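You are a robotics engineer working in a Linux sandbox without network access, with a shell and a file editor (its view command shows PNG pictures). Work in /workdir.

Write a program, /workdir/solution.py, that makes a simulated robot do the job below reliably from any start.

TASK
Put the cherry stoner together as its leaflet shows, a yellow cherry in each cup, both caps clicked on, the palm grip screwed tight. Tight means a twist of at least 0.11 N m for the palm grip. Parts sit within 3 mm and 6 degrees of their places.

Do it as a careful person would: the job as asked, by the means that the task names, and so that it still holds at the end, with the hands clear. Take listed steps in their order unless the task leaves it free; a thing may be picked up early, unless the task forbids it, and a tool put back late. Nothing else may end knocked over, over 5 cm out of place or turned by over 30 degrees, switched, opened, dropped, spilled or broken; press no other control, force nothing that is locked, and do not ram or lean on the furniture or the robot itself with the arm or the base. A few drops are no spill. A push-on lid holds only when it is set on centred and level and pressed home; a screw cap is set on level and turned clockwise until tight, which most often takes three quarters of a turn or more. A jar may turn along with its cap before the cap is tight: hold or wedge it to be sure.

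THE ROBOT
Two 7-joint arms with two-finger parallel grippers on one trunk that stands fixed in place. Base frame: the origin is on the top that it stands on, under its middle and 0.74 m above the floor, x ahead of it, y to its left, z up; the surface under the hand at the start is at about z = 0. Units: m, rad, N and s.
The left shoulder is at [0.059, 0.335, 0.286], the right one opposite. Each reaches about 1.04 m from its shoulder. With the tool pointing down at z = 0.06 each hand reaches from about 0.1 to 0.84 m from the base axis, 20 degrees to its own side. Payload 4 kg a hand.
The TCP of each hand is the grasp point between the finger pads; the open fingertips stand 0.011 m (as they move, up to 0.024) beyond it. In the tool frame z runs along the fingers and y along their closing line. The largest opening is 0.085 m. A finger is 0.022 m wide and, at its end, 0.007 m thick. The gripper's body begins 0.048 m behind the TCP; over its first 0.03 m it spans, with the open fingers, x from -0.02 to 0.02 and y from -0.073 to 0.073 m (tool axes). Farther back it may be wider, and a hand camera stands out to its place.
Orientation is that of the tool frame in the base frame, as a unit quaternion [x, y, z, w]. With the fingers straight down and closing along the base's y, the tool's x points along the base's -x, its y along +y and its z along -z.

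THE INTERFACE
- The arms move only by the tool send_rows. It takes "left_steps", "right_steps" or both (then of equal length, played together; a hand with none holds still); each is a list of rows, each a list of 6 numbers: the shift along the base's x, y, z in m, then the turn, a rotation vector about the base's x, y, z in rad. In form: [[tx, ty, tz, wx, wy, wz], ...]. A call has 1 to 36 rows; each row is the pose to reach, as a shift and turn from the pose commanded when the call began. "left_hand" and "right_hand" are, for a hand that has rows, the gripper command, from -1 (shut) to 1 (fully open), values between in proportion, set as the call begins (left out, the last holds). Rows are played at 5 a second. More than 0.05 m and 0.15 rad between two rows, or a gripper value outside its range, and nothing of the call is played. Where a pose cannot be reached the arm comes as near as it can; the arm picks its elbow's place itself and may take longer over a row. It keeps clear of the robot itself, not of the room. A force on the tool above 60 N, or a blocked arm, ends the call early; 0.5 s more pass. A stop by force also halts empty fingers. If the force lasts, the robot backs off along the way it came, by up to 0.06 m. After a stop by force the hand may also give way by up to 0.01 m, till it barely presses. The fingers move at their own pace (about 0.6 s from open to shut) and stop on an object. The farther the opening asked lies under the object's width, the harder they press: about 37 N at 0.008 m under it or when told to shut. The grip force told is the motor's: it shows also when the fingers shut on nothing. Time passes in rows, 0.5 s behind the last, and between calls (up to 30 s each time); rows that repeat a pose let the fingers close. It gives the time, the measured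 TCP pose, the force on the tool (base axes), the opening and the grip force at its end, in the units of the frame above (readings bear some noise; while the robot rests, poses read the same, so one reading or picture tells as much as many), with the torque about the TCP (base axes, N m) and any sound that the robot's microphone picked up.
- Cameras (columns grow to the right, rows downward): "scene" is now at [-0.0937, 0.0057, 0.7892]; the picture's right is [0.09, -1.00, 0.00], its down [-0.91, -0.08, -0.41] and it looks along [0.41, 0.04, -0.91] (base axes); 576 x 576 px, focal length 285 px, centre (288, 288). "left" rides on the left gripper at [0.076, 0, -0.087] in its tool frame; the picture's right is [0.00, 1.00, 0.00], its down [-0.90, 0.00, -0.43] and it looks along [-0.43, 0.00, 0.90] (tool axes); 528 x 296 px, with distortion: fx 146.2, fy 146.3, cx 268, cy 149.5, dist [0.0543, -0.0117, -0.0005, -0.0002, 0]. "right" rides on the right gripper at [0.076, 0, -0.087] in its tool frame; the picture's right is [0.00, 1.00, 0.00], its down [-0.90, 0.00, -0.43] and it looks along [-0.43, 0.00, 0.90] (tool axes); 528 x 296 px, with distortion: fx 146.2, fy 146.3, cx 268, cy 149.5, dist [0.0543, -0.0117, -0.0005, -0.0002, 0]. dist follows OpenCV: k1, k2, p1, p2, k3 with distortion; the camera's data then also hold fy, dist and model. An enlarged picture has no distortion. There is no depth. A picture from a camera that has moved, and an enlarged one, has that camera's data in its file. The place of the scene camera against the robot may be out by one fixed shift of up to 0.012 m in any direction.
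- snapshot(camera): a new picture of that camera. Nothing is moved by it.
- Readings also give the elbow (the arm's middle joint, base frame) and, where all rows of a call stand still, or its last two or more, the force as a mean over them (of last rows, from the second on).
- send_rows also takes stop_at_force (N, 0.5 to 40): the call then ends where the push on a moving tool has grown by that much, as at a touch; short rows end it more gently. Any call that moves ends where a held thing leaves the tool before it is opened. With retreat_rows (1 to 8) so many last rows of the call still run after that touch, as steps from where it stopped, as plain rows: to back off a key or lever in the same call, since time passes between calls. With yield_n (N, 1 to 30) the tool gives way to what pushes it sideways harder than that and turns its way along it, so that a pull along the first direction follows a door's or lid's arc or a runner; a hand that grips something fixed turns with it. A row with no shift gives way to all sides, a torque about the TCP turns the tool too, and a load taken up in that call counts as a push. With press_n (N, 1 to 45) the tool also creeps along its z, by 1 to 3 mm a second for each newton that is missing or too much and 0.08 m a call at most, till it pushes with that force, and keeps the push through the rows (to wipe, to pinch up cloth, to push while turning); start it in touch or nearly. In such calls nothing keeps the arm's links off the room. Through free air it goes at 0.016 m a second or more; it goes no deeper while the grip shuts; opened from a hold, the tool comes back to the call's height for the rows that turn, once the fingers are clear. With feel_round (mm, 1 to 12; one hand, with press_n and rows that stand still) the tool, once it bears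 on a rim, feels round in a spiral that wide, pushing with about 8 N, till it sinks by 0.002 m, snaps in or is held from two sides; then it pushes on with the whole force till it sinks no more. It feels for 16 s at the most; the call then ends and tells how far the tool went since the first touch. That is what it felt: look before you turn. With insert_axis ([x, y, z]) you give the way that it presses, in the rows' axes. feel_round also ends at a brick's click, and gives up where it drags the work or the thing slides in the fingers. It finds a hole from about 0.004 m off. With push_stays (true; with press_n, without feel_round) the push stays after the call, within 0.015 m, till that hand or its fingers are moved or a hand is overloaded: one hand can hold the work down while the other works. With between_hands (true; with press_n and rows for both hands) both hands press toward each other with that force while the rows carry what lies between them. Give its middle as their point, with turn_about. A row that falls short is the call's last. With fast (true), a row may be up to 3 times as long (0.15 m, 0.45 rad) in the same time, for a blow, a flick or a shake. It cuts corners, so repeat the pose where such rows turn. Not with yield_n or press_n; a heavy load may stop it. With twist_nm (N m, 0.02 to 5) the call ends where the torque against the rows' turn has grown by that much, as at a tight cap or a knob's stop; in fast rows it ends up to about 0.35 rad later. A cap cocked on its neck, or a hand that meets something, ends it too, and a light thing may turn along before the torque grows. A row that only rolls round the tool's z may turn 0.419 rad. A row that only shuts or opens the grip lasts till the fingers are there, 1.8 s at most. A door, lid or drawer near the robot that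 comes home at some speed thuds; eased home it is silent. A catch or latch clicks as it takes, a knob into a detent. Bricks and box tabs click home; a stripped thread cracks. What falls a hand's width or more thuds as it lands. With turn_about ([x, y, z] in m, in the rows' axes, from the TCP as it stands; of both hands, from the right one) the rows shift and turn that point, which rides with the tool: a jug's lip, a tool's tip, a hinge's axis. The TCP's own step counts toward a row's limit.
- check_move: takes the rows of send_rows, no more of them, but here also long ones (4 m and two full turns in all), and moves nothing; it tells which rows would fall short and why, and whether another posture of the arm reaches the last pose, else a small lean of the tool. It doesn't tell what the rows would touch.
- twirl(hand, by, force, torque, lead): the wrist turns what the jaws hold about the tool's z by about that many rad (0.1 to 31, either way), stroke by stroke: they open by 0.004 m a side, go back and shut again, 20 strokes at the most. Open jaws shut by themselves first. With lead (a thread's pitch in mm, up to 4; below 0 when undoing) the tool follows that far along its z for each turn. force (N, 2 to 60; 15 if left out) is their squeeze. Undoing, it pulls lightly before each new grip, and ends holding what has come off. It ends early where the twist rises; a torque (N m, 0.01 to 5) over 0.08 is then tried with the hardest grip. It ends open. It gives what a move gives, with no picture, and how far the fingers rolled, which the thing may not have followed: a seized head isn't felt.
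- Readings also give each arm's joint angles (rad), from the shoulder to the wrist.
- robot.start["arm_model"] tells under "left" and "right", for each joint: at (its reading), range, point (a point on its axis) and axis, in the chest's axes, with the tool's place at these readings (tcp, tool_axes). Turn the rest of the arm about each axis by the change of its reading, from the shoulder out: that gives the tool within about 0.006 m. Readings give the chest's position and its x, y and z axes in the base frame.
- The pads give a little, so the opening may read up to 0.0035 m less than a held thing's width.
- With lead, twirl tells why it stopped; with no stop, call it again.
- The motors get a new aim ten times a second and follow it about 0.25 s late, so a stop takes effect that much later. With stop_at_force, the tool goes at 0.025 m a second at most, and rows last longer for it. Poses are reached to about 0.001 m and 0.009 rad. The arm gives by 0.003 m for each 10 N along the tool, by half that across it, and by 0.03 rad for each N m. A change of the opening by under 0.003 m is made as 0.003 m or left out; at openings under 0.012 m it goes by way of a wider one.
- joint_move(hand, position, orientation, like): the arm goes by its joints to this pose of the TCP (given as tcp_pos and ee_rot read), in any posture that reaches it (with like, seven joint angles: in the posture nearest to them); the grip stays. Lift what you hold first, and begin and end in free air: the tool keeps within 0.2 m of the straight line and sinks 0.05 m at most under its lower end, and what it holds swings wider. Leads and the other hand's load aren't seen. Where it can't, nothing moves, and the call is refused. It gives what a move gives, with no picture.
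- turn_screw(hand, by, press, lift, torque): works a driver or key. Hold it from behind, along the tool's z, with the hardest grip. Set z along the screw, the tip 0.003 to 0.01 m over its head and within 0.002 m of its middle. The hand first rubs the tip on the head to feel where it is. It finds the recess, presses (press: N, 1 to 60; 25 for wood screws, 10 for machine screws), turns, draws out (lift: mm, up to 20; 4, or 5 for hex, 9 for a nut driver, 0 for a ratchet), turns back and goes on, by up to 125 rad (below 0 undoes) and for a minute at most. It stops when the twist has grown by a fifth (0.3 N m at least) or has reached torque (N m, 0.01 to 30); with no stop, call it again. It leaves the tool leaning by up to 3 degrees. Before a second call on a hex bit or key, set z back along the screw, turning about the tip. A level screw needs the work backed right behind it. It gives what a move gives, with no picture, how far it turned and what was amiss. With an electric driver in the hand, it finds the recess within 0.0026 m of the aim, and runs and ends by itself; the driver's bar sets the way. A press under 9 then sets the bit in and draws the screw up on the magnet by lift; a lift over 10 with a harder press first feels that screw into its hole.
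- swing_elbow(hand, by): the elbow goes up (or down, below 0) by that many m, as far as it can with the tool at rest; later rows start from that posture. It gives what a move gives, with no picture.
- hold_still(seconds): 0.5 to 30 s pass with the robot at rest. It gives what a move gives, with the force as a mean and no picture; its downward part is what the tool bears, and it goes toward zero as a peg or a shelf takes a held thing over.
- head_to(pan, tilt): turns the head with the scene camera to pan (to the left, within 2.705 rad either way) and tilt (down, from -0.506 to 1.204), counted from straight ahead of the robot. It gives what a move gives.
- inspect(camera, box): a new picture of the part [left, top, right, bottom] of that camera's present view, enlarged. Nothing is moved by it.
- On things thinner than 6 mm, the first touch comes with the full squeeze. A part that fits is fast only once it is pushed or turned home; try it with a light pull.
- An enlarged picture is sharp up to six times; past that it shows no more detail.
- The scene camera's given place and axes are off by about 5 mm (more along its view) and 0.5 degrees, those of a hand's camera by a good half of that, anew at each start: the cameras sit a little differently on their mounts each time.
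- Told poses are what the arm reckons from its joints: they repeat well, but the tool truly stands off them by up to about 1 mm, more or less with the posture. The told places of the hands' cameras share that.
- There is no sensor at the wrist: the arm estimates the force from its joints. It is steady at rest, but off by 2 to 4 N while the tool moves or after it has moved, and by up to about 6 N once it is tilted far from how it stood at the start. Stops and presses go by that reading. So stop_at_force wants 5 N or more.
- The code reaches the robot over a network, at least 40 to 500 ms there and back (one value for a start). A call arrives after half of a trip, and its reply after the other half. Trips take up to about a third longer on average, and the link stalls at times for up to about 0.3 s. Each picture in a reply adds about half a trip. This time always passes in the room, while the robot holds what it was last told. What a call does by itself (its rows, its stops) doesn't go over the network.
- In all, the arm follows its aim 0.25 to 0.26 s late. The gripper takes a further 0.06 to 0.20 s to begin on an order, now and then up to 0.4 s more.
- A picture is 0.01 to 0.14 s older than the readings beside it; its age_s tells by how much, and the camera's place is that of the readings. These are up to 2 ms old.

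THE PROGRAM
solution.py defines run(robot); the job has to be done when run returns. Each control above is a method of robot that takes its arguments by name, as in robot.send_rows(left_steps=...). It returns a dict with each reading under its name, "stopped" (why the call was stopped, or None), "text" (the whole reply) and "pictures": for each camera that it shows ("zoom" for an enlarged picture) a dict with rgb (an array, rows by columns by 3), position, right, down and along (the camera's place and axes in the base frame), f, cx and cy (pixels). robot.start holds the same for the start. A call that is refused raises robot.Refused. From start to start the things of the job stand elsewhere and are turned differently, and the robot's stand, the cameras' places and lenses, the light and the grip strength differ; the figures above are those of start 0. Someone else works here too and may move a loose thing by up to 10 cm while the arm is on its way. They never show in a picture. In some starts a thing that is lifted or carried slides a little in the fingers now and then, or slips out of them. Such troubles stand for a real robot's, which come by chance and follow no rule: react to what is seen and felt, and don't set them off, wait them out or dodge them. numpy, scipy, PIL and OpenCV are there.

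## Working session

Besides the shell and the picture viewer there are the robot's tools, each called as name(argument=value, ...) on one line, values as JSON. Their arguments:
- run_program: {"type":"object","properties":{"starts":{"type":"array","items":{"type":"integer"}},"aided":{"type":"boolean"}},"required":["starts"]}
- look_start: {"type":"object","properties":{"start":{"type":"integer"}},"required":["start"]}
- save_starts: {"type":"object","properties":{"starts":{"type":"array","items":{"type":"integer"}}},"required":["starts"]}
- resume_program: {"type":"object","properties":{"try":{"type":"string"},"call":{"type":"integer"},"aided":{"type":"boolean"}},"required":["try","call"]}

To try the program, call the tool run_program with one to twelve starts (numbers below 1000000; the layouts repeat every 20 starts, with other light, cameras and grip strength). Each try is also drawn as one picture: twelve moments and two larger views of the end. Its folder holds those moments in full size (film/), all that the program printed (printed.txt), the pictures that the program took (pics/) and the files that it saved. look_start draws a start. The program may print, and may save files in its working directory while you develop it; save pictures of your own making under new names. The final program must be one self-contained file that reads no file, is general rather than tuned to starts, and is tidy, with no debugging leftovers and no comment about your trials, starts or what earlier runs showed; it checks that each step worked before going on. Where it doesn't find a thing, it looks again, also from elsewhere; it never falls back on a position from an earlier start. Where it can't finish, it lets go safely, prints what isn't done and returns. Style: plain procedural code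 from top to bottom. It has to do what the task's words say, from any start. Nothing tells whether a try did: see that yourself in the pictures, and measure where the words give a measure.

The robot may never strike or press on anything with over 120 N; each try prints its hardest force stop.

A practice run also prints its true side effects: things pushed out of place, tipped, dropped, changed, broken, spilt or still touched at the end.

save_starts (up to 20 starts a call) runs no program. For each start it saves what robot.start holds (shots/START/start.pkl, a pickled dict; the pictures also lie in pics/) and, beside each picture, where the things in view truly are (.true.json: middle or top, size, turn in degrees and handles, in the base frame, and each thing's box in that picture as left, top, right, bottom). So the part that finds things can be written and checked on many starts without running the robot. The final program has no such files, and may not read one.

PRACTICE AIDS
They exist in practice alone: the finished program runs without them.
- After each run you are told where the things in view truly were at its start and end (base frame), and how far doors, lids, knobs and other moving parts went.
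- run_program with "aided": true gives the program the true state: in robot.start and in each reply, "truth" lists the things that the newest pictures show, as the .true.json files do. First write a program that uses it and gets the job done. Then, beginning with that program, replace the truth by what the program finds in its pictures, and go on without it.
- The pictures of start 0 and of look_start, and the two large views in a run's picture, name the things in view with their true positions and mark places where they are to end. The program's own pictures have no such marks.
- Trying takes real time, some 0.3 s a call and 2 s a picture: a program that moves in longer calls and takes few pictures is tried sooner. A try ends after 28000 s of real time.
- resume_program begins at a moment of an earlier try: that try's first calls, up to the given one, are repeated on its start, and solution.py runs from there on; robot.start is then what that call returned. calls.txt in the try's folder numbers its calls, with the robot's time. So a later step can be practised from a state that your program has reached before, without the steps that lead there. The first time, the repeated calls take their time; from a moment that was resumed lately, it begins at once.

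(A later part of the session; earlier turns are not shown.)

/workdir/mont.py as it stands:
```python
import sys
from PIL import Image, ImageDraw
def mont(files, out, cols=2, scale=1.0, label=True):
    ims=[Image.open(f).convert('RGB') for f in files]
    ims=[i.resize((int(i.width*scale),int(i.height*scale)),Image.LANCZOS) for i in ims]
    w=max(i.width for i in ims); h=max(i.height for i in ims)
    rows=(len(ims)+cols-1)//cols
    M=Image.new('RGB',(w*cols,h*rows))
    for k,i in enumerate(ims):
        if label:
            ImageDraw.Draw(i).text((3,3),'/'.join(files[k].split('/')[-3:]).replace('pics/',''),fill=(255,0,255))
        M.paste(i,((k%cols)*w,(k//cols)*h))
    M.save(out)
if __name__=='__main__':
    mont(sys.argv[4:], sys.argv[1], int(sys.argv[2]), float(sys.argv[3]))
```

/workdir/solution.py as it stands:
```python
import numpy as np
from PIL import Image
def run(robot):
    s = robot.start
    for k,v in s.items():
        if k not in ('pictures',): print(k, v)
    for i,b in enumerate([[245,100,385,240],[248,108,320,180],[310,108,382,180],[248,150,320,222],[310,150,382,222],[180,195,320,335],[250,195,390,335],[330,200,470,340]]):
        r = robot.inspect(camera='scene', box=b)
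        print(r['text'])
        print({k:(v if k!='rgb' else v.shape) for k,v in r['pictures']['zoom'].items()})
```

View /tmp/g0.png

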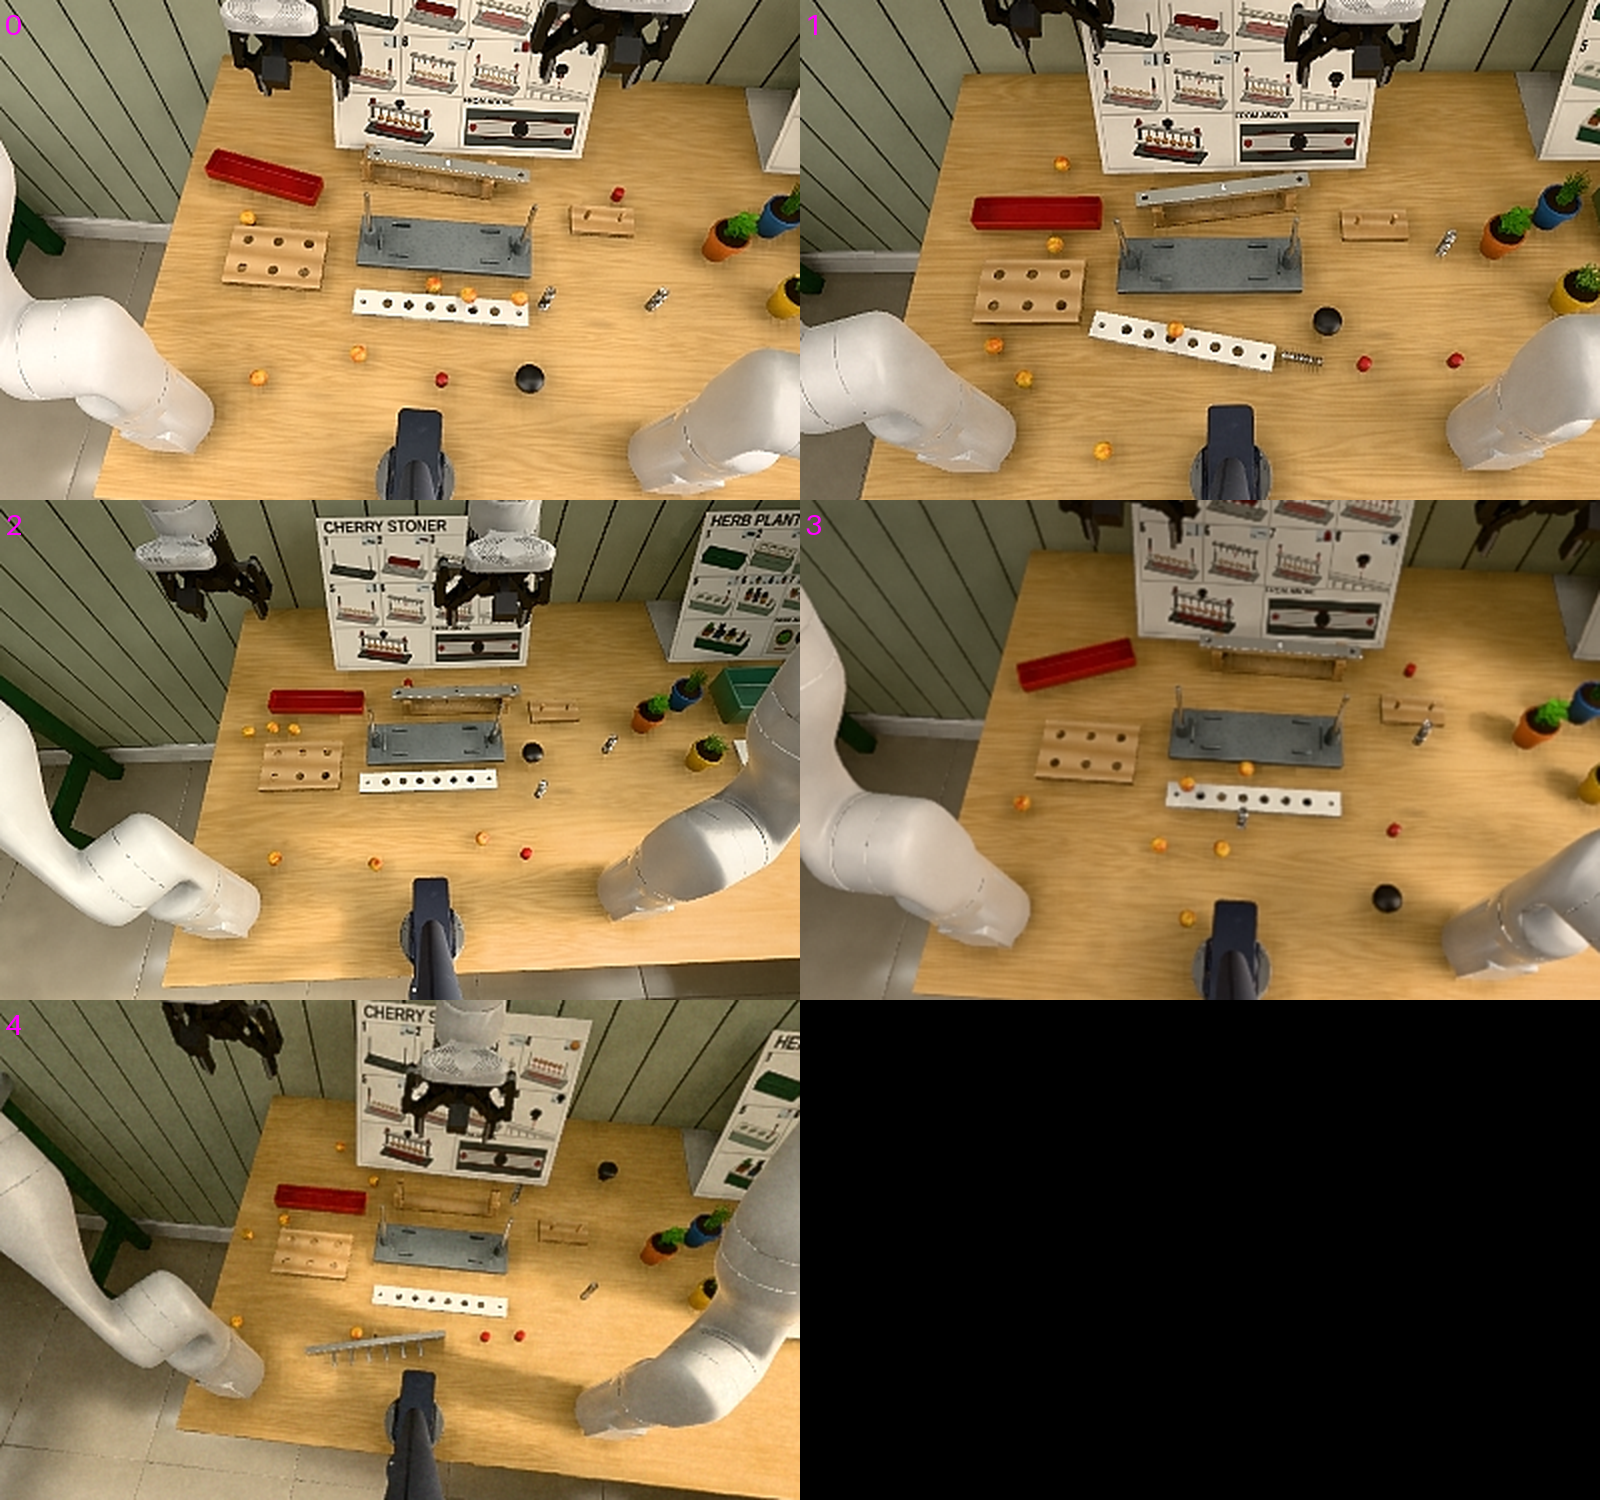

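View /tmp/g1.png

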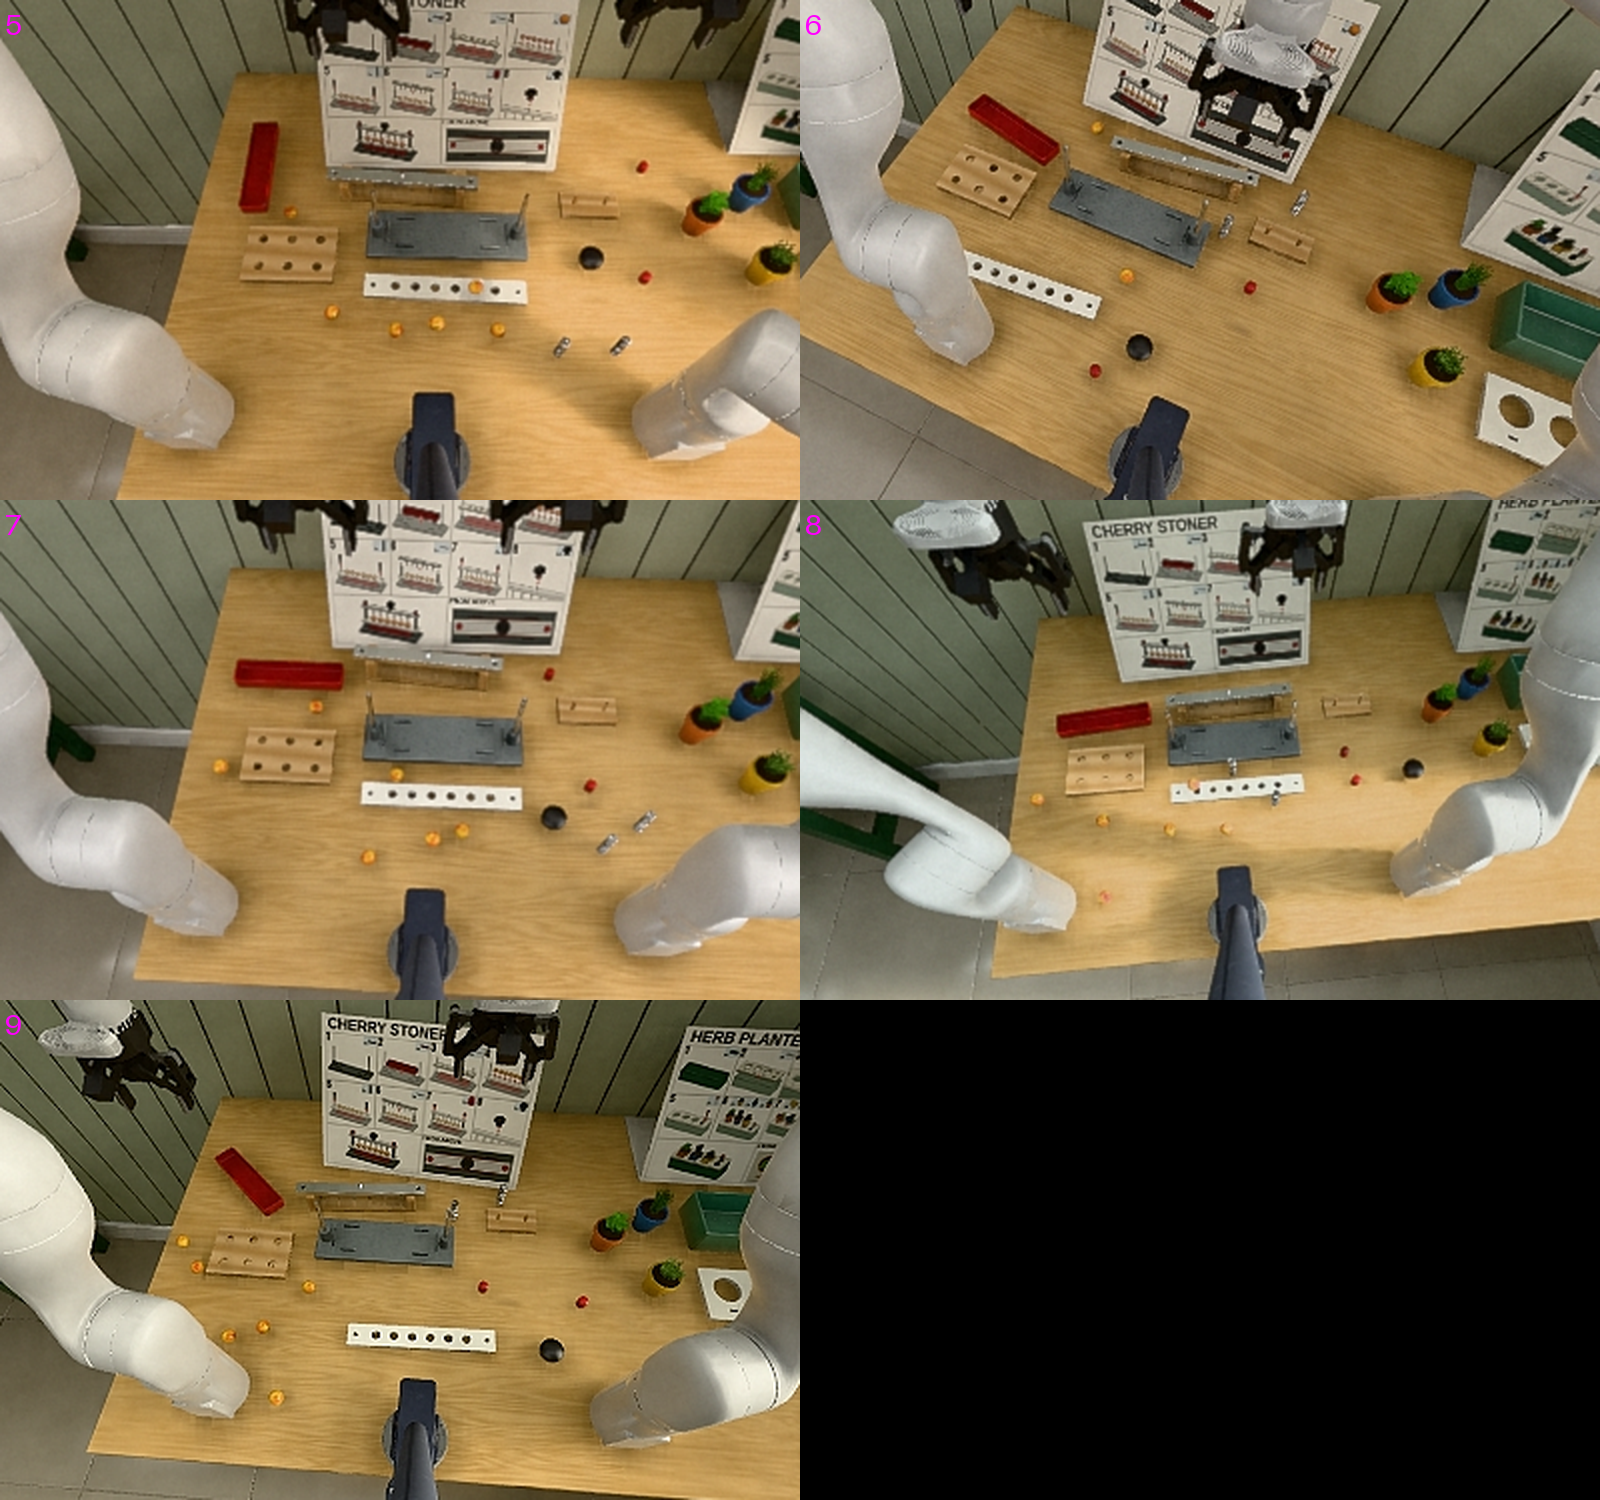

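View /tmp/g2.png

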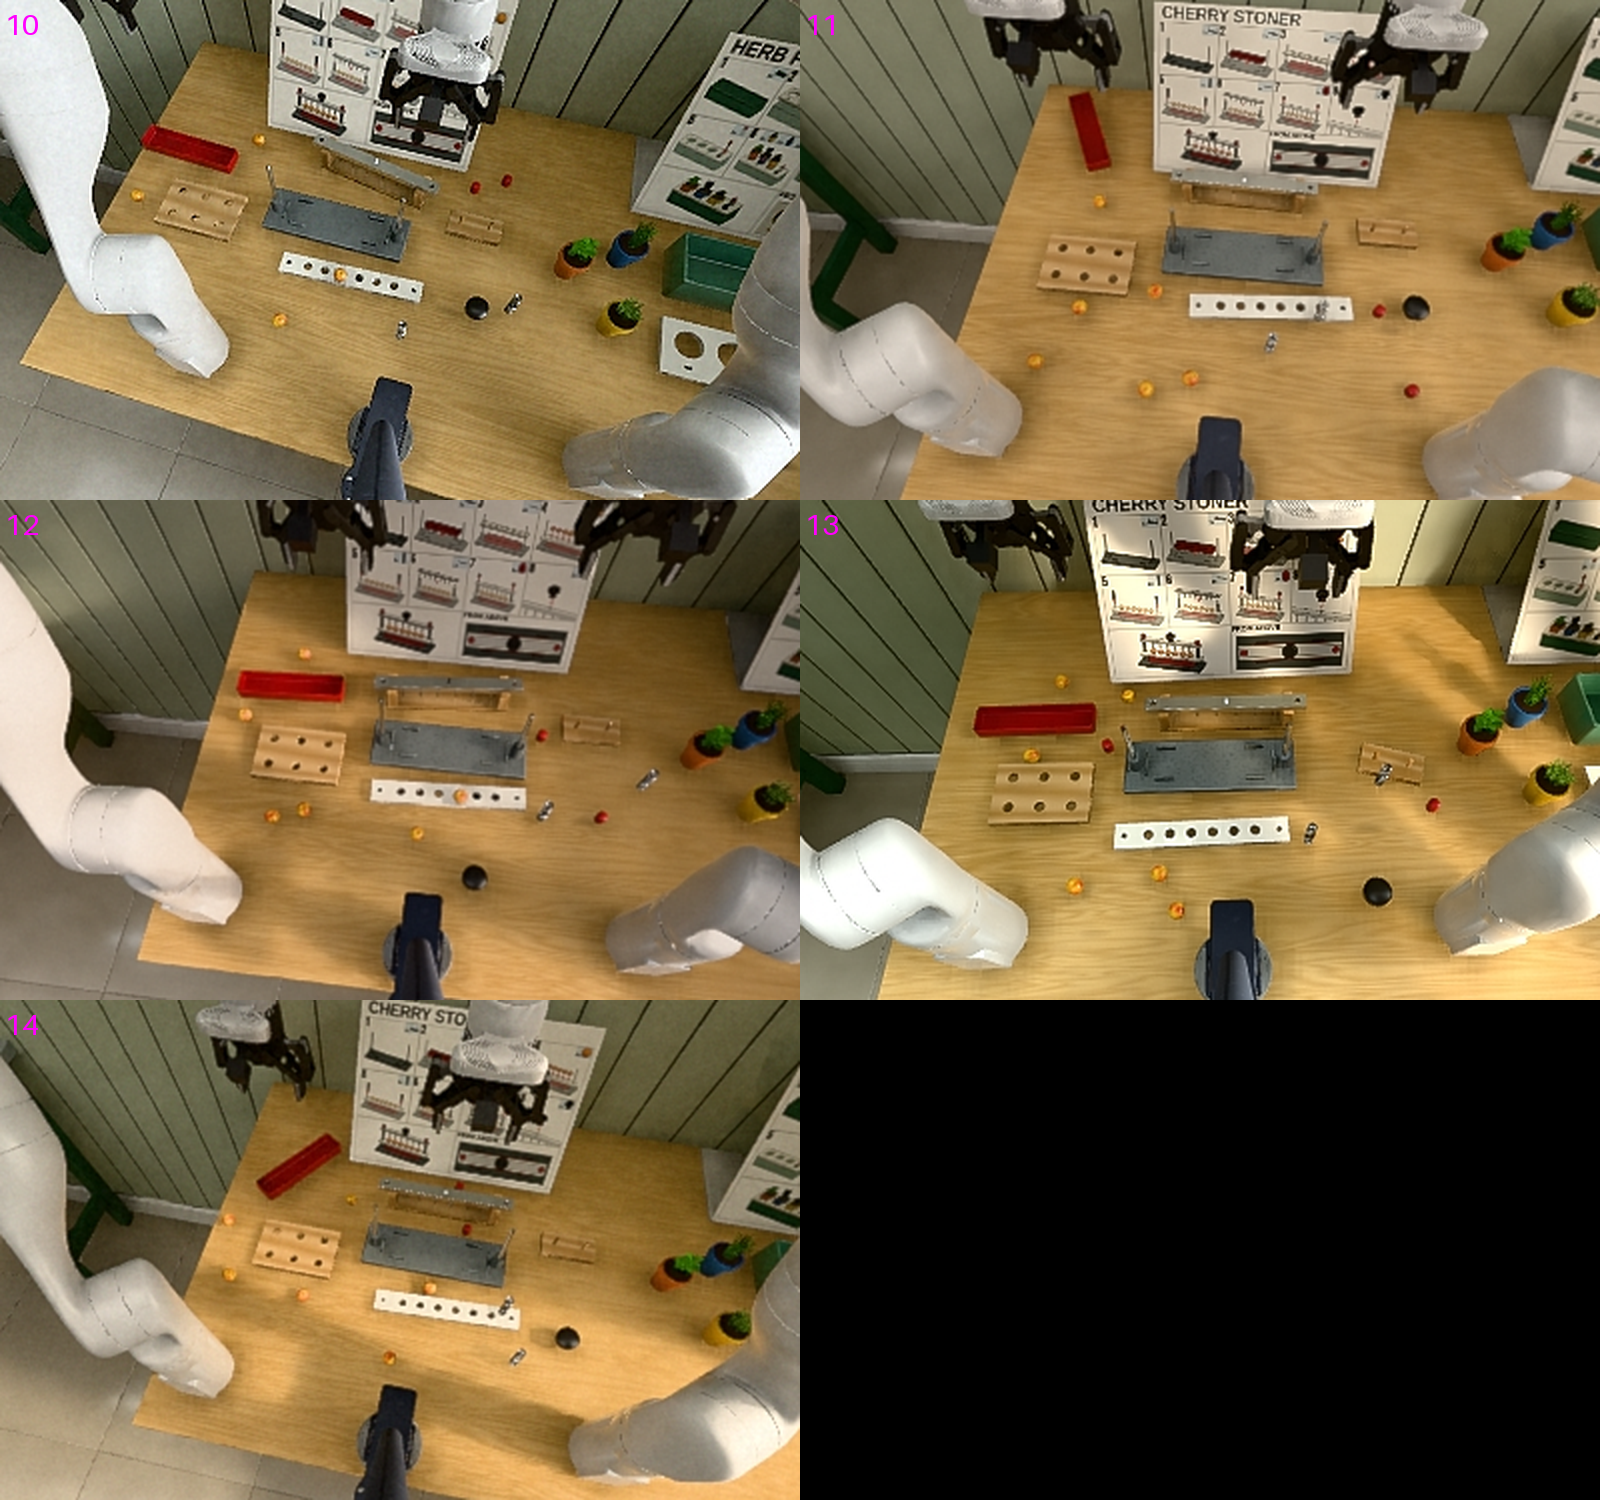

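View /tmp/g3.png

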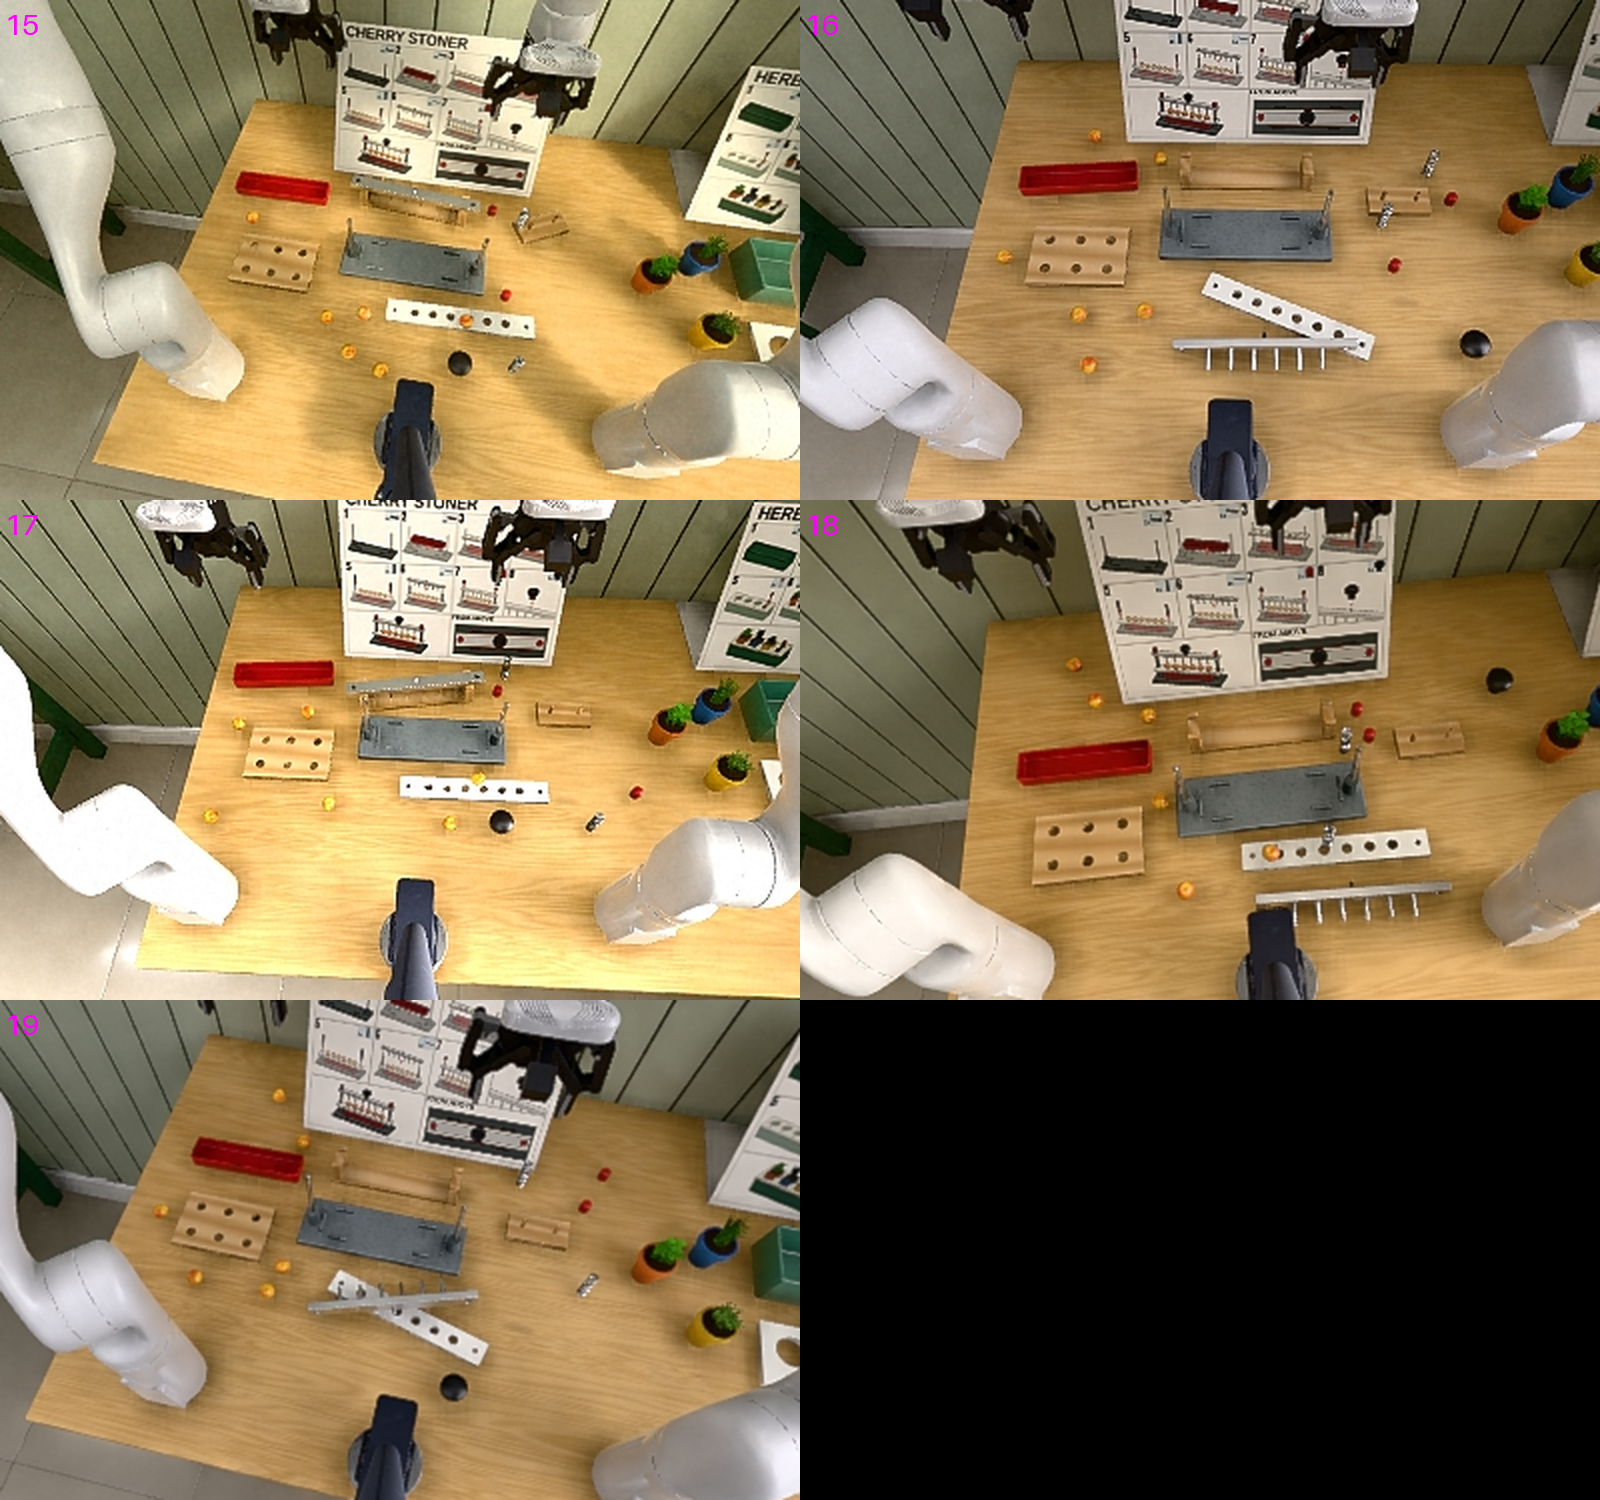

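```bash
cd /workdir; mkdir -p dev; cat > dev/lib0.py <<'EOF'
import time, pickle
import numpy as np, cv2
from scipy.spatial.transform import Rotation as Rot
np.set_printoptions(precision=4, suppress=True, linewidth=200)
S={}
def call(name, **kw):
    t=time.time()
    r=getattr(S['robot'],name)(**kw)
    if 'left_tcp_pos' in r: S['r']=r
    S['dt']=time.time()-t
    return r
def pose(h):
    r=S['r']; return np.array(r[h+'_tcp_pos']), Rot.from_quat(r[h+'_ee_rot']).as_matrix()
def down(yaw=0, tilt=0, roll=0):
    return Rot.from_euler('z',yaw,degrees=True).as_matrix()@np.diag([-1.,1,-1])@Rot.from_euler('yx',[tilt,roll],degrees=True).as_matrix()
def move(h,p,R=None,step=0.04,hold=0,grip=None,**kw):
    p0,R0=pose(h)
    if R is None: R=R0
    d=np.array(p)-p0; w=Rot.from_matrix(R@R0.T).as_rotvec()
    n=max(1,int(np.ceil(max(np.linalg.norm(d)/step,np.linalg.norm(w)/0.13))))
    rows=[list(map(float,np.r_[d,w]*k/n)) for k in range(1,n+1)]
    rows+= [rows[-1]]*hold
    if grip is not None: kw[h+'_hand']=float(np.clip(grip/0.085*2-1,-1,1))
    r=call('send_rows',**{h+'_steps':rows},**kw)
    p1,R1=pose(h)
    print('move',h,np.array(p),'err',(p1-p)*1000,Rot.from_matrix(R1@R.T).as_rotvec()*1000,'F',r[h+'_contact_force'],'gap',r[h+'_finger_gap'],r['stopped'],'t',r['clock'],list(r.get('pictures',{})))
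    return r
def proj(c,P):
    Q=np.array(P)-c['position']; z=Q@c['along']
    x=Q@c['right']/z; y=Q@c['down']/z
    if 'dist' in c:
        k1,k2,p1,p2,k3=c['dist']; r2=x*x+y*y; g=1+k1*r2+k2*r2*r2
        x,y=x*g,y*g
    return c['cx']+c['f']*x, c['cy']+c.get('fy',c['f'])*y
EOF
cat > dev/e1.py <<'EOF'
def run(robot):
    S['robot']=robot; S['r']=robot.start
    r=move('left',[0.3,0.4,0.3],down())
    print(r['text']); print(r.keys())
    r=move('right',[0.35,-0.05,0.22],down())
    r=move('right',[0.35,-0.05,0.22],down())
    r=move('right',[0.35,-0.05,0.22],down(),hold=2)
    r=call('snapshot',camera='right'); print(r['text'], r.keys(), S['dt'])
    for b in ([0,0,264,148],[264,0,528,148],[132,0,396,148],[132,100,396,248],[220,100,308,149],[200,50,300,150]):
        r=call('inspect',camera='right',box=b); print(r['text'],S['dt'],{k:(v if k!='rgb' else v.shape) for k,v in r['pictures']['zoom'].items()})
    r=call('check_move',right_steps=[[0,0,0,0,0,1.5],[0,0,0,0,0,3.0],[0.9,0,0,0,0,3.0]]); print(r)
    r=call('hold_still',seconds=0.5); print(r['text'])
    r=call('head_to',pan=0,tilt=1.1); print(r['text'],list(r['pictures']))
    r=move('right',[0.35,-0.05,0.22],down(90))
    r=move('right',[0.35,-0.05,0.22],down(90),grip=0.03)
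    r=call('snapshot',camera='right')
    r=call('inspect',camera='right',box=[132,100,396,248])
    r=move('right',[0.35,-0.05,0.22],down(90),grip=0.0)
    r=call('inspect',camera='right',box=[132,100,396,248])
    r=call('inspect',camera='scene',box=[240,140,380,280])
    r=call('joint_move',hand='right',position=[0.3,-0.3,0.3],orientation=[0,1,0,0]); print(r['text'])
EOF
cat dev/lib0.py dev/e1.py > solution.py
```

```text
(no output)
```

run_program(starts=[0], aided=true)

```text
start 0: the program ran to its end; ended at 25 s after 22 calls; force stops 0; side effects: none; picture: runs/003_start0/film.png
truly, at the start (base frame, m): stone tray middle [0.463, 0.284, 0.012], turned -103.0 degrees; cup plate middle [0.253, -0.02, 0.005], turned -90.0 degrees; yellow cherry middle [0.288, -0.007, 0.012], turned -93.0 degrees; yellow cherry middle [0.383, 0.297, 0.012], turned -138.0 degrees; yellow cherry middle [0.27, -0.06, 0.022], turned 40.0 degrees; yellow cherry middle [0.123, 0.23, 0.012], turned 119.0 degrees; yellow cherry middle [0.271, -0.134, 0.022], turned 75.0 degrees; yellow cherry middle [0.17, 0.094, 0.012], turned -156.0 degrees; return spring middle [0.283, -0.334, 0.028], turned -68.0 degrees; return spring middle [0.271, -0.173, 0.028], turned -133.0 degrees; punch bar middle [0.486, -0.016, 0.037], turned 84.0 degrees; post cap middle [0.142, -0.027, 0.01], turned -132.0 degrees; post cap middle [0.48, -0.299, 0.01], turned 25.0 degrees; palm grip middle [0.149, -0.148, 0.017], turned 62.0 degrees; cherry holder middle [0.318, 0.24, 0.007], turned -90.0 degrees; punch bar holder middle [0.49, 0.015, 0.023], turned -96.0 degrees
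truly, at the end (base frame, m): stone tray middle [0.463, 0.284, 0.012], turned -103.0 degrees; cup plate middle [0.253, -0.02, 0.005], turned -90.0 degrees; yellow cherry middle [0.288, -0.007, 0.012], turned -93.0 degrees; yellow cherry middle [0.383, 0.297, 0.012], turned -138.0 degrees; yellow cherry middle [0.27, -0.06, 0.022], turned 40.0 degrees; yellow cherry middle [0.123, 0.23, 0.012], turned 119.0 degrees; yellow cherry middle [0.271, -0.134, 0.022], turned 75.0 degrees; yellow cherry middle [0.17, 0.094, 0.012], turned -156.0 degrees; return spring middle [0.283, -0.334, 0.028], turned -68.0 degrees; return spring middle [0.271, -0.173, 0.028], turned -133.0 degrees; punch bar middle [0.486, -0.016, 0.037], turned 84.0 degrees; post cap middle [0.142, -0.027, 0.01], turned -132.0 degrees; post cap middle [0.48, -0.299, 0.01], turned 25.0 degrees; palm grip middle [0.149, -0.148, 0.017], turned 62.0 degrees; orange basil pot middle [0.388, -0.445, 0.046], turned -90.0 degrees; spring holder middle [0.428, -0.27, 0.016], turned -90.0 degrees
, -0.13]
left_finger_gap: 0.0851
left_grip_force: 0.1
left_joint angles: [-1.766, 0.468, -1.977, 1.969, 0.435, 1.389, 2.803]
left_elbow: [0.0099, 0.508, 0.6641]
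right_tcp_pos: [0.3502, -0.0505, 0.2197]
right_ee_rot: [-0.003, 1.0, 0.0, 0.0]
right_contact_force: [0.2, -0.5, 1.2]
right_mean force: [0.15, -0.48, 1.13]
right_wrist_torque: [0.3, 0.05, -0.04]
right_finger_gap: 0.0851
right_grip_force: 0.0
right_joint angles: [0.201, 0.426, -0.787, 1.758, 0.335, 1.098, 2.051]
right_elbow: [0.228, -0.303, 0.671]
chest position: [0.0, 0.0, 0.2859]
chest axes: [[1.0, 0.0, 0.0], [0.0, 1.0, 0.0], [0.0, 0.0, 1.0]]
head pan, tilt: [0.086, 1.143]
clock: 13.3
left_tcp_pos: [0.3001, 0.3995, 0.3]
left_ee_rot: [0.0, 1.0, 0.0, 0.0]
left_contact_force: [1.0, 0.3, -1.4]
left_wrist_torque: [-0.01, 0.08, -0.14]
left_finger_gap: 0.0851
left_grip_force: 0.1
left_joint angles: [-1.766, 0.468, -1.977, 1.969, 0.435, 1.389, 2.803]
left_elbow: [0.0099, 0.508, 0.6641]
right_tcp_pos: [0.3502, -0.0505, 0.2197]
right_ee_rot: [-0.003, 1.0, 0.0, 0.0]
right_contact_force: [0.1, -0.4, 1.1]
right_wrist_torque: [0.28, 0.04, -0.04]
right_finger_gap: 0.0851
right_grip_force: 0.2
right_joint angles: [0.201, 0.426, -0.787, 1.758, 0.335, 1.098, 2.051]
right_elbow: [0.228, -0.303, 0.671]
chest position: [0.0, 0.0, 0.2859]
chest axes: [[1.0, 0.0, 0.0], [0.0, 1.0, 0.0], [0.0, 0.0, 1.0]]
head pan, tilt: [0.0, 1.101] []
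move right [ 0.35 -0.05  0.22] err [0.2 0.8 0.7] [ 1.4144  7.0721 -2.8288] F [-0.1, -0.6, 1.6] gap 0.0851 None t 16.7 []
move right [ 0.35 -0.05  0.22] err [-0.4 -0.5 -0.4] [-0.     -2.8289 -2.8289] F [1.2, 1.1, 1.5] gap 0.0301 None t 18.1 []
move right [ 0.35 -0.05  0.22] err [ 0.7  0.6 -0.2] [-1.4134 -1.4134  7.0671] F [0.4, 0.6, 1.2] gap 0.0 None t 20.2 []
clock: 24.9
left_tcp_pos: [0.3001, 0.3995, 0.3]
left_ee_rot: [0.0, 1.0, 0.0, 0.0]
left_contact_force: [1.1, 0.2, -1.4]
left_wrist_torque: [0.0, 0.08, -0.14]
left_finger_gap: 0.0851
left_grip_force: 0.0
left_joint angles: [-1.766, 0.468, -1.977, 1.969, 0.435, 1.389, 2.803]
left_elbow: [0.0099, 0.508, 0.6641]
right_tcp_pos: [0.3, -0.3001, 0.2999]
right_ee_rot: [-0.002, 1.0, 0.001, -0.002]
right_contact_force: [0.5, 0.4, 1.2]
right_wrist_torque: [0.05, 0.1, 0.09]
right_finger_gap: 0.0
right_grip_force: 29.6
right_joint angles: [-1.082, 0.766, -2.122, 1.986, 0.63, 1.613, 1.979]
right_elbow: [0.182, -0.591, 0.5931]
chest position: [0.0, 0.0, 0.2859]
chest axes: [[1.0, 0.0, 0.0], [0.0, 1.0, 0.0], [0.0, 0.0, 1.0]]
head pan, tilt: [0.0, 1.101]
```

```bash
cd /workdir; D=$(ls -d runs/* | tail -1); echo $D; cut -c1-700 $D/printed.txt; cat $D/calls.txt | cut -c1-150; ls $D/pics
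```

```text
runs/003_start0
move left [0.3 0.4 0.3] err [ 0.2 -0.5  0. ] [0. 0. 0.] F [1.2, 0.1, -1.4] gap 0.0851 None t 4.4 []
clock: 4.4
left_tcp_pos: [0.3002, 0.3995, 0.3]
left_ee_rot: [0.0, 1.0, 0.0, 0.0]
left_contact_force: [1.2, 0.1, -1.4]
left_wrist_torque: [0.0, 0.1, -0.14]
left_finger_gap: 0.0851
left_grip_force: 0.0
left_joint angles: [-1.766, 0.468, -1.977, 1.969, 0.435, 1.389, 2.803]
left_elbow: [0.0099, 0.508, 0.6641]
right_tcp_pos: [0.4304, -0.1622, 0.3002]
right_ee_rot: [0.001, 1.0, 0.0, 0.0]
right_contact_force: [0.0, 0.0, -0.2]
right_wrist_torque: [0.02, 0.04, -0.06]
right_finger_gap: 0.0851
right_grip_force: 0.1
right_joint angles: [-0.15, 0.344, -0.791, 1.574, 0.248, 1.328, 2.47]
right_elbow: [0.1949, -0.3581, 0.6829]
left joints allow a turn about the tool's z of: [1.222, -6.283]
chest position: [0.0, 0.0, 0.2859]
chest axes: [[1.0, 0.0, 0.0], [0.0, 1.0, 0.0], [0.0, 0.0, 1.0]]
head pan, tilt: [0.086, 1.143]
dict_keys(['stopped', 'text', 'clock', 'left_tcp_pos', 'left_ee_rot', 'left_contact_force', 'left_wrist_torque', 'left_finger_gap', 'left_grip_force', 'left_joint angles', 'left_elbow', 'right_tcp_pos', 'right_ee_rot', 'right_contact_force', 'right_wrist_torque', 'right_finger_gap', 'right_grip_force', 'right_joint angles', 'right_elbow', "left joints allow a turn about the tool's z of", 'chest position', 'chest axes', 'head pan, tilt', 'truth', 'pictures'])
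move right [ 0.35 -0.05  0.22] err [-0.4  0.8 -0.5] [-4.  0. -2.] F [0.7, -0.5, 1.0] gap 0.0851 None t 5.9 []
move right [ 0.35 -0.05  0.22] err [-0.3 -1.   0.7] [ 0.  0. -2.] F [0.3, -0.9, 0.2] gap 0.0851 None t 6.8 []
move right [ 0.35 -0.05  0.22] err [ 0.2 -0.5 -0.3] [0. 0. 6.] F [0.2, -0.5, 1.2] gap 0.0851 None t 8.2 []
taken dict_keys(['stopped', 'text', 'taken', 'truth', 'pictures']) 0.4909677505493164
2.05 times; it has an f, cx and cy of its own 0.4537515640258789 {'position': array([ 0.2743, -0.0506,  0.3061]), 'right': array([-0.0072,  1.    , -0.0007]), 'down': array([0.9019, 0.0068, 0.4319]), 'along': array([ 0.4319,  0.0024, -0.9019]), 'f': 299.3, 'cx': 535.6, 'cy': 298.4, 'age_s': 0.025, 'rgb': (296, 528, 3)}
2.06 times; it has an f, cx and cy of its own 0.38272619247436523 {'position': array([ 0.2744, -0.0506,  0.306 ]), 'right': array([-0.0072,  1.    , -0.0007]), 'down': array([0.9019, 0.0068, 0.4319]), 'along': array([ 0.4319,  0.0024, -0.9019]), 'f': 301.5, 'cx': 8.2, 'cy': 298.2, 'age_s': 0.018, 'rgb': (296, 528, 3)}
2.07 times; it has an f, cx and cy of its own 0.3699824810028076 {'position': array([ 0.2744, -0.0506,  0.306 ]), 'right': array([-0.0072,  1.    , -0.0007]), 'down': array([0.9019, 0.0068, 0.4319]), 'along': array([ 0.4319,  0.0024, -0.902 ]), 'f': 302.5, 'cx': 271.4, 'cy': 297.7, 'age_s': 0.035, 'rgb': (296, 528, 3)}
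2.03 times; it has an f, cx and cy of its own 0.3630068302154541 {'position': array([ 0.2744, -0.0506,  0.306 ]), 'right': array([-0.0072,  1.    , -0.0008]), 'down': array([0.9019, 0.0068, 0.4319]), 'along': array([ 0.4318,  0.0024, -0.902 ]), 'f': 297.3, 'cx': 271.3, 'cy': 99.9, 'age_s': 0.032, 'rgb': (296, 528, 3)}
6.03 times; it has an f, cx and cy of its own 0.3844435214996338 {'position': array([ 0.2744, -0.0506,  0.306 ]), 'right': array([-0.0072,  1.    , -0.0007]), 'down': array([0.9019, 0.0068, 0.4319]), 'along': array([ 0.4319,  0.0024, -0.902 ]), 'f': 881.8, 'cx': 287.7, 'cy': 297.7, 'age_s': 0.038, 'rgb': (296, 528, 3)}
3.03 times; it has an f, cx and cy of its own 0.4093332290649414 {'position': array([ 0.2744, -0.0506,  0.306 ]), 'right': array([-0.0072,  1.    , -0.0007]), 'down': array([0.9019, 0.0068, 0.4319]), 'along': array([ 0.4319,  0.0025, -0.9019]), 'f': 443.2, 'cx': 317.4, 'cy': 294.6, 'age_s': 0.022, 'rgb': (296, 528, 3)}
{'stopped': None, 'text': 'right hand would fall short: row 2, 3 (row 2: joint 6, 7 at its end (1 is at the shoulder); short by 0.002 m and 1.082 rad; no clear posture reaches the last pose from here)', 'right hand would fall short': 'row 2, 3 (row 2: joint 6, 7 at its end (1 is at the shoulder); short by 0.002 m and 1.082 rad; no clear posture reaches the last pose from here)', 'truth': [{'name': 'stone tray', 'centre': [0.463, 0.284, 0.012], 'size': [0.194, 0.048, 0.024], 'yaw': -103.0, 'tilt': 0, 'foot_top_z': [0.0, 0.024]}, {'name': 'cup plate', 'centre': [0.253, -0.02, 0.005], 'size': [0.26, 0.038, 0.01], 'yaw': -90.0, 'tilt': 0, 'foot_top_z': [0.0, 0.01]}, {'name': 'yellow cherry', 'ce
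clock: 12.0
left_tcp_pos: [0.3001, 0.3995, 0.3]
left_ee_rot: [0.0, 1.0, 0.0, 0.0]
left_contact_force: [1.1, 0.2, -1.4]
left_mean force: [1.11, 0.13, -1.45]
left_wrist_torque: [0.0, 0.09, -0.13]
left_finger_gap: 0.0851
left_grip_force: 0.1
left_joint angles: [-1.766, 0.468, -1.977, 1.969, 0.435, 1.389, 2.803]
left_elbow: [0.0099, 0.508, 0.6641]
right_tcp_pos: [0.3502, -0.0505, 0.2197]
right_ee_rot: [-0.003, 1.0, 0.0, 0.0]
right_contact_force: [0.2, -0.5, 1.2]
right_mean force: [0.15, -0.48, 1.13]
right_wrist_torque: [0.3, 0.05, -0.04]
right_finger_gap: 0.0851
right_grip_force: 0.0
right_joint angles: [0.201, 0.426, -0.787, 1.758, 0.335, 1.098, 2.051]
right_elbow: [0.228, -0.303, 0.671]
chest position: [0.0, 0.0, 0.2859]
chest axes: [[1.0, 0.0, 0.0], [0.0, 1.0, 0.0], [0.0, 0.0, 1.0]]
head pan, tilt: [0.086, 1.143]
clock: 13.3
left_tcp_pos: [0.3001, 0.3995, 0.3]
left_ee_rot: [0.0, 1.0, 0.0, 0.0]
left_contact_force: [1.0, 0.3, -1.4]
left_wrist_torque: [-0.01, 0.08, -0.14]
left_finger_gap: 0.0851
left_grip_force: 0.1
left_joint angles: [-1.766, 0.468, -1.977, 1.969, 0.435, 1.389, 2.803]
left_elbow: [0.0099, 0.508, 0.6641]
right_tcp_pos: [0.3502, -0.0505, 0.2197]
right_ee_rot: [-0.003, 1.0, 0.0, 0.0]
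right_contact_force: [0.1, -0.4, 1.1]
right_wrist_torque: [0.28, 0.04, -0.04]
right_finger_gap: 0.0851
right_grip_force: 0.2
right_joint angles: [0.201, 0.426, -0.787, 1.758, 0.335, 1.098, 2.051]
right_elbow: [0.228, -0.303, 0.671]
chest position: [0.0, 0.0, 0.2859]
chest axes: [[1.0, 0.0, 0.0], [0.0, 1.0, 0.0], [0.0, 0.0, 1.0]]
head pan, tilt: [0.0, 1.101] []
move right [ 0.35 -0.05  0.22] err [0.2 0.8 0.7] [ 1.4144  7.0721 -2.8288] F [-0.1, -0.6, 1.6] gap 0.0851 None t 16.7 []
move right [ 0.35 -0.05  0.22] err [-0.4 -0.5 -0.4] [-0.     -2.8289 -2.8289] F [1.2, 1.1, 1.5] gap 0.0301 None t 18.1 []
move right [ 0.35 -0.05  0.22] err [ 0.7  0.6 -0.2] [-1.4134 -1.4134  7.0671] F [0.4, 0.6, 1.2] gap 0.0 None t 20.2 []
clock: 24.9
left_tcp_pos: [0.3001, 0.3995, 0.3]
left_ee_rot: [0.0, 1.0, 0.0, 0.0]
left_contact_force: [1.1, 0.2, -1.4]
left_wrist_torque: [0.0, 0.08, -0.14]
left_finger_gap: 0.0851
left_grip_force: 0.0
left_joint angles: [-1.766, 0.468, -1.977, 1.969, 0.435, 1.389, 2.803]
left_elbow: [0.0099, 0.508, 0.6641]
right_tcp_pos: [0.3, -0.3001, 0.2999]
right_ee_rot: [-0.002, 1.0, 0.001, -0.002]
right_contact_force: [0.5, 0.4, 1.2]
right_wrist_torque: [0.05, 0.1, 0.09]
right_finger_gap: 0.0
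right_grip_force: 29.6
right_joint angles: [-1.082, 0.766, -2.122, 1.986, 0.63, 1.613, 1.979]
right_elbow: [0.182, -0.591, 0.5931]
chest position: [0.0, 0.0, 0.2859]
chest axes: [[1.0, 0.0, 0.0], [0.0, 1.0, 0.0], [0.0, 0.0, 1.0]]
head pan, tilt: [0.0, 1.101]
1 4.4 s send_rows
2 5.9 s send_rows
3 6.8 s send_rows
4 8.2 s send_rows
5 8.4 s snapshot
6 8.7 s inspect
7 9.1 s inspect
8 9.4 s inspect
9 9.8 s inspect
10 10.1 s inspect
11 10.5 s inspect
12 10.8 s check_move
13 12.0 s hold_still
14 13.3 s head_to
15 16.7 s send_rows
16 18.1 s send_rows
17 18.3 s snapshot
18 18.7 s inspect
19 20.2 s send_rows
20 20.5 s inspect
21 20.8 s inspect
22 24.9 s joint_move
000_left.json
000_left.png
000_right.json
000_right.png
000_scene.json
000_scene.png
006_right.json
006_right.png
007_zoom.json
007_zoom.png
008_zoom.json
008_zoom.png
009_zoom.json
009_zoom.png
010_zoom.json
010_zoom.png
011_zoom.json
011_zoom.png
012_zoom.json
012_zoom.png
020_right.json
020_right.png
021_zoom.json
021_zoom.png
023_zoom.json
023_zoom.png
024_zoom.json
024_zoom.png
```

```bash
cd /workdir; P=runs/003_start0/pics; python3 mont.py /tmp/a.png 3 1 $P/006_right.png $P/00[7-9]_zoom.png $P/01*_zoom.png $P/020_right.png $P/021_zoom.png $P/023_zoom.png; cat $P/006_right.json; echo; cat $P/020_right.json; echo; cat $P/024_zoom.json; for s in 1 2 3 4 5; do cat shots/$s/pics/000_left.json; echo; done
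```

```text
{"position": [0.2743, -0.0506, 0.306], "right": [-0.0072, 1.0, -0.0007], "down": [0.9019, 0.0068, 0.432], "along": [0.4319, 0.0024, -0.9019], "f": 146.2, "cx": 268.0, "cy": 149.5, "fy": 146.3, "dist": [0.0543, -0.0117, -0.0005, -0.0002, 0], "model": "radial", "age_s": 0.032}
{"position": [0.3497, -0.1265, 0.3058], "right": [-1.0, 0.0029, -0.0033], "down": [0.0012, 0.9036, 0.4283], "along": [0.0043, 0.4283, -0.9036], "f": 146.2, "cx": 268.0, "cy": 149.5, "fy": 146.3, "dist": [0.0543, -0.0117, -0.0005, -0.0002, 0], "model": "radial", "age_s": 0.025}
{"position": [-0.0899, 0.0, 0.7921], "right": [0.0001, -1.0, 0.0], "down": [-0.8916, -0.0001, -0.4528], "along": [0.4528, 0.0001, -0.8916], "f": 1172.2, "cx": 197.5, "cy": 608.9, "age_s": 0.015}{"position": [0.4239, 0.211, 0.334], "right": [-0.0049, 1.0, 0.0001], "down": [0.902, 0.0044, 0.4317], "along": [0.4317, 0.0022, -0.902], "f": 146.2, "cx": 268.0, "cy": 149.5, "fy": 146.3, "dist": [0.0543, -0.0117, -0.0005, -0.0002, 0], "model": "radial", "age_s": 0.032}
{"position": [0.3785, 0.2967, 0.3632], "right": [-0.0033, 1.0, -0.0006], "down": [0.9025, 0.0032, 0.4306], "along": [0.4306, 0.001, -0.9025], "f": 146.2, "cx": 268.0, "cy": 149.5, "fy": 146.3, "dist": [0.0543, -0.0117, -0.0005, -0.0002, 0], "model": "radial", "age_s": 0.024}
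{"position": [0.362, 0.1429, 0.4046], "right": [-0.0048, 1.0, 0.0016], "down": [0.9029, 0.0037, 0.4298], "along": [0.4298, 0.0035, -0.9029], "f": 146.2, "cx": 268.0, "cy": 149.5, "fy": 146.3, "dist": [0.0543, -0.0117, -0.0005, -0.0002, 0], "model": "radial", "age_s": 0.045}
{"position": [0.3698, 0.311, 0.4127], "right": [0.0011, 1.0, -0.0003], "down": [0.9015, -0.0009, 0.4327], "along": [0.4327, -0.0008, -0.9015], "f": 146.2, "cx": 268.0, "cy": 149.5, "fy": 146.3, "dist": [0.0543, -0.0117, -0.0005, -0.0002, 0], "model": "radial", "age_s": 0.133}
{"position": [0.3711, 0.1115, 0.4137], "right": [-0.0018, 1.0, -0.0008], "down": [0.9028, 0.002, 0.4302], "along": [0.4302, 0.0, -0.9028], "f": 146.2, "cx": 268.0, "cy": 149.5, "fy": 146.3, "dist": [0.0543, -0.0117, -0.0005, -0.0002, 0], "model": "radial", "age_s": 0.018}
```

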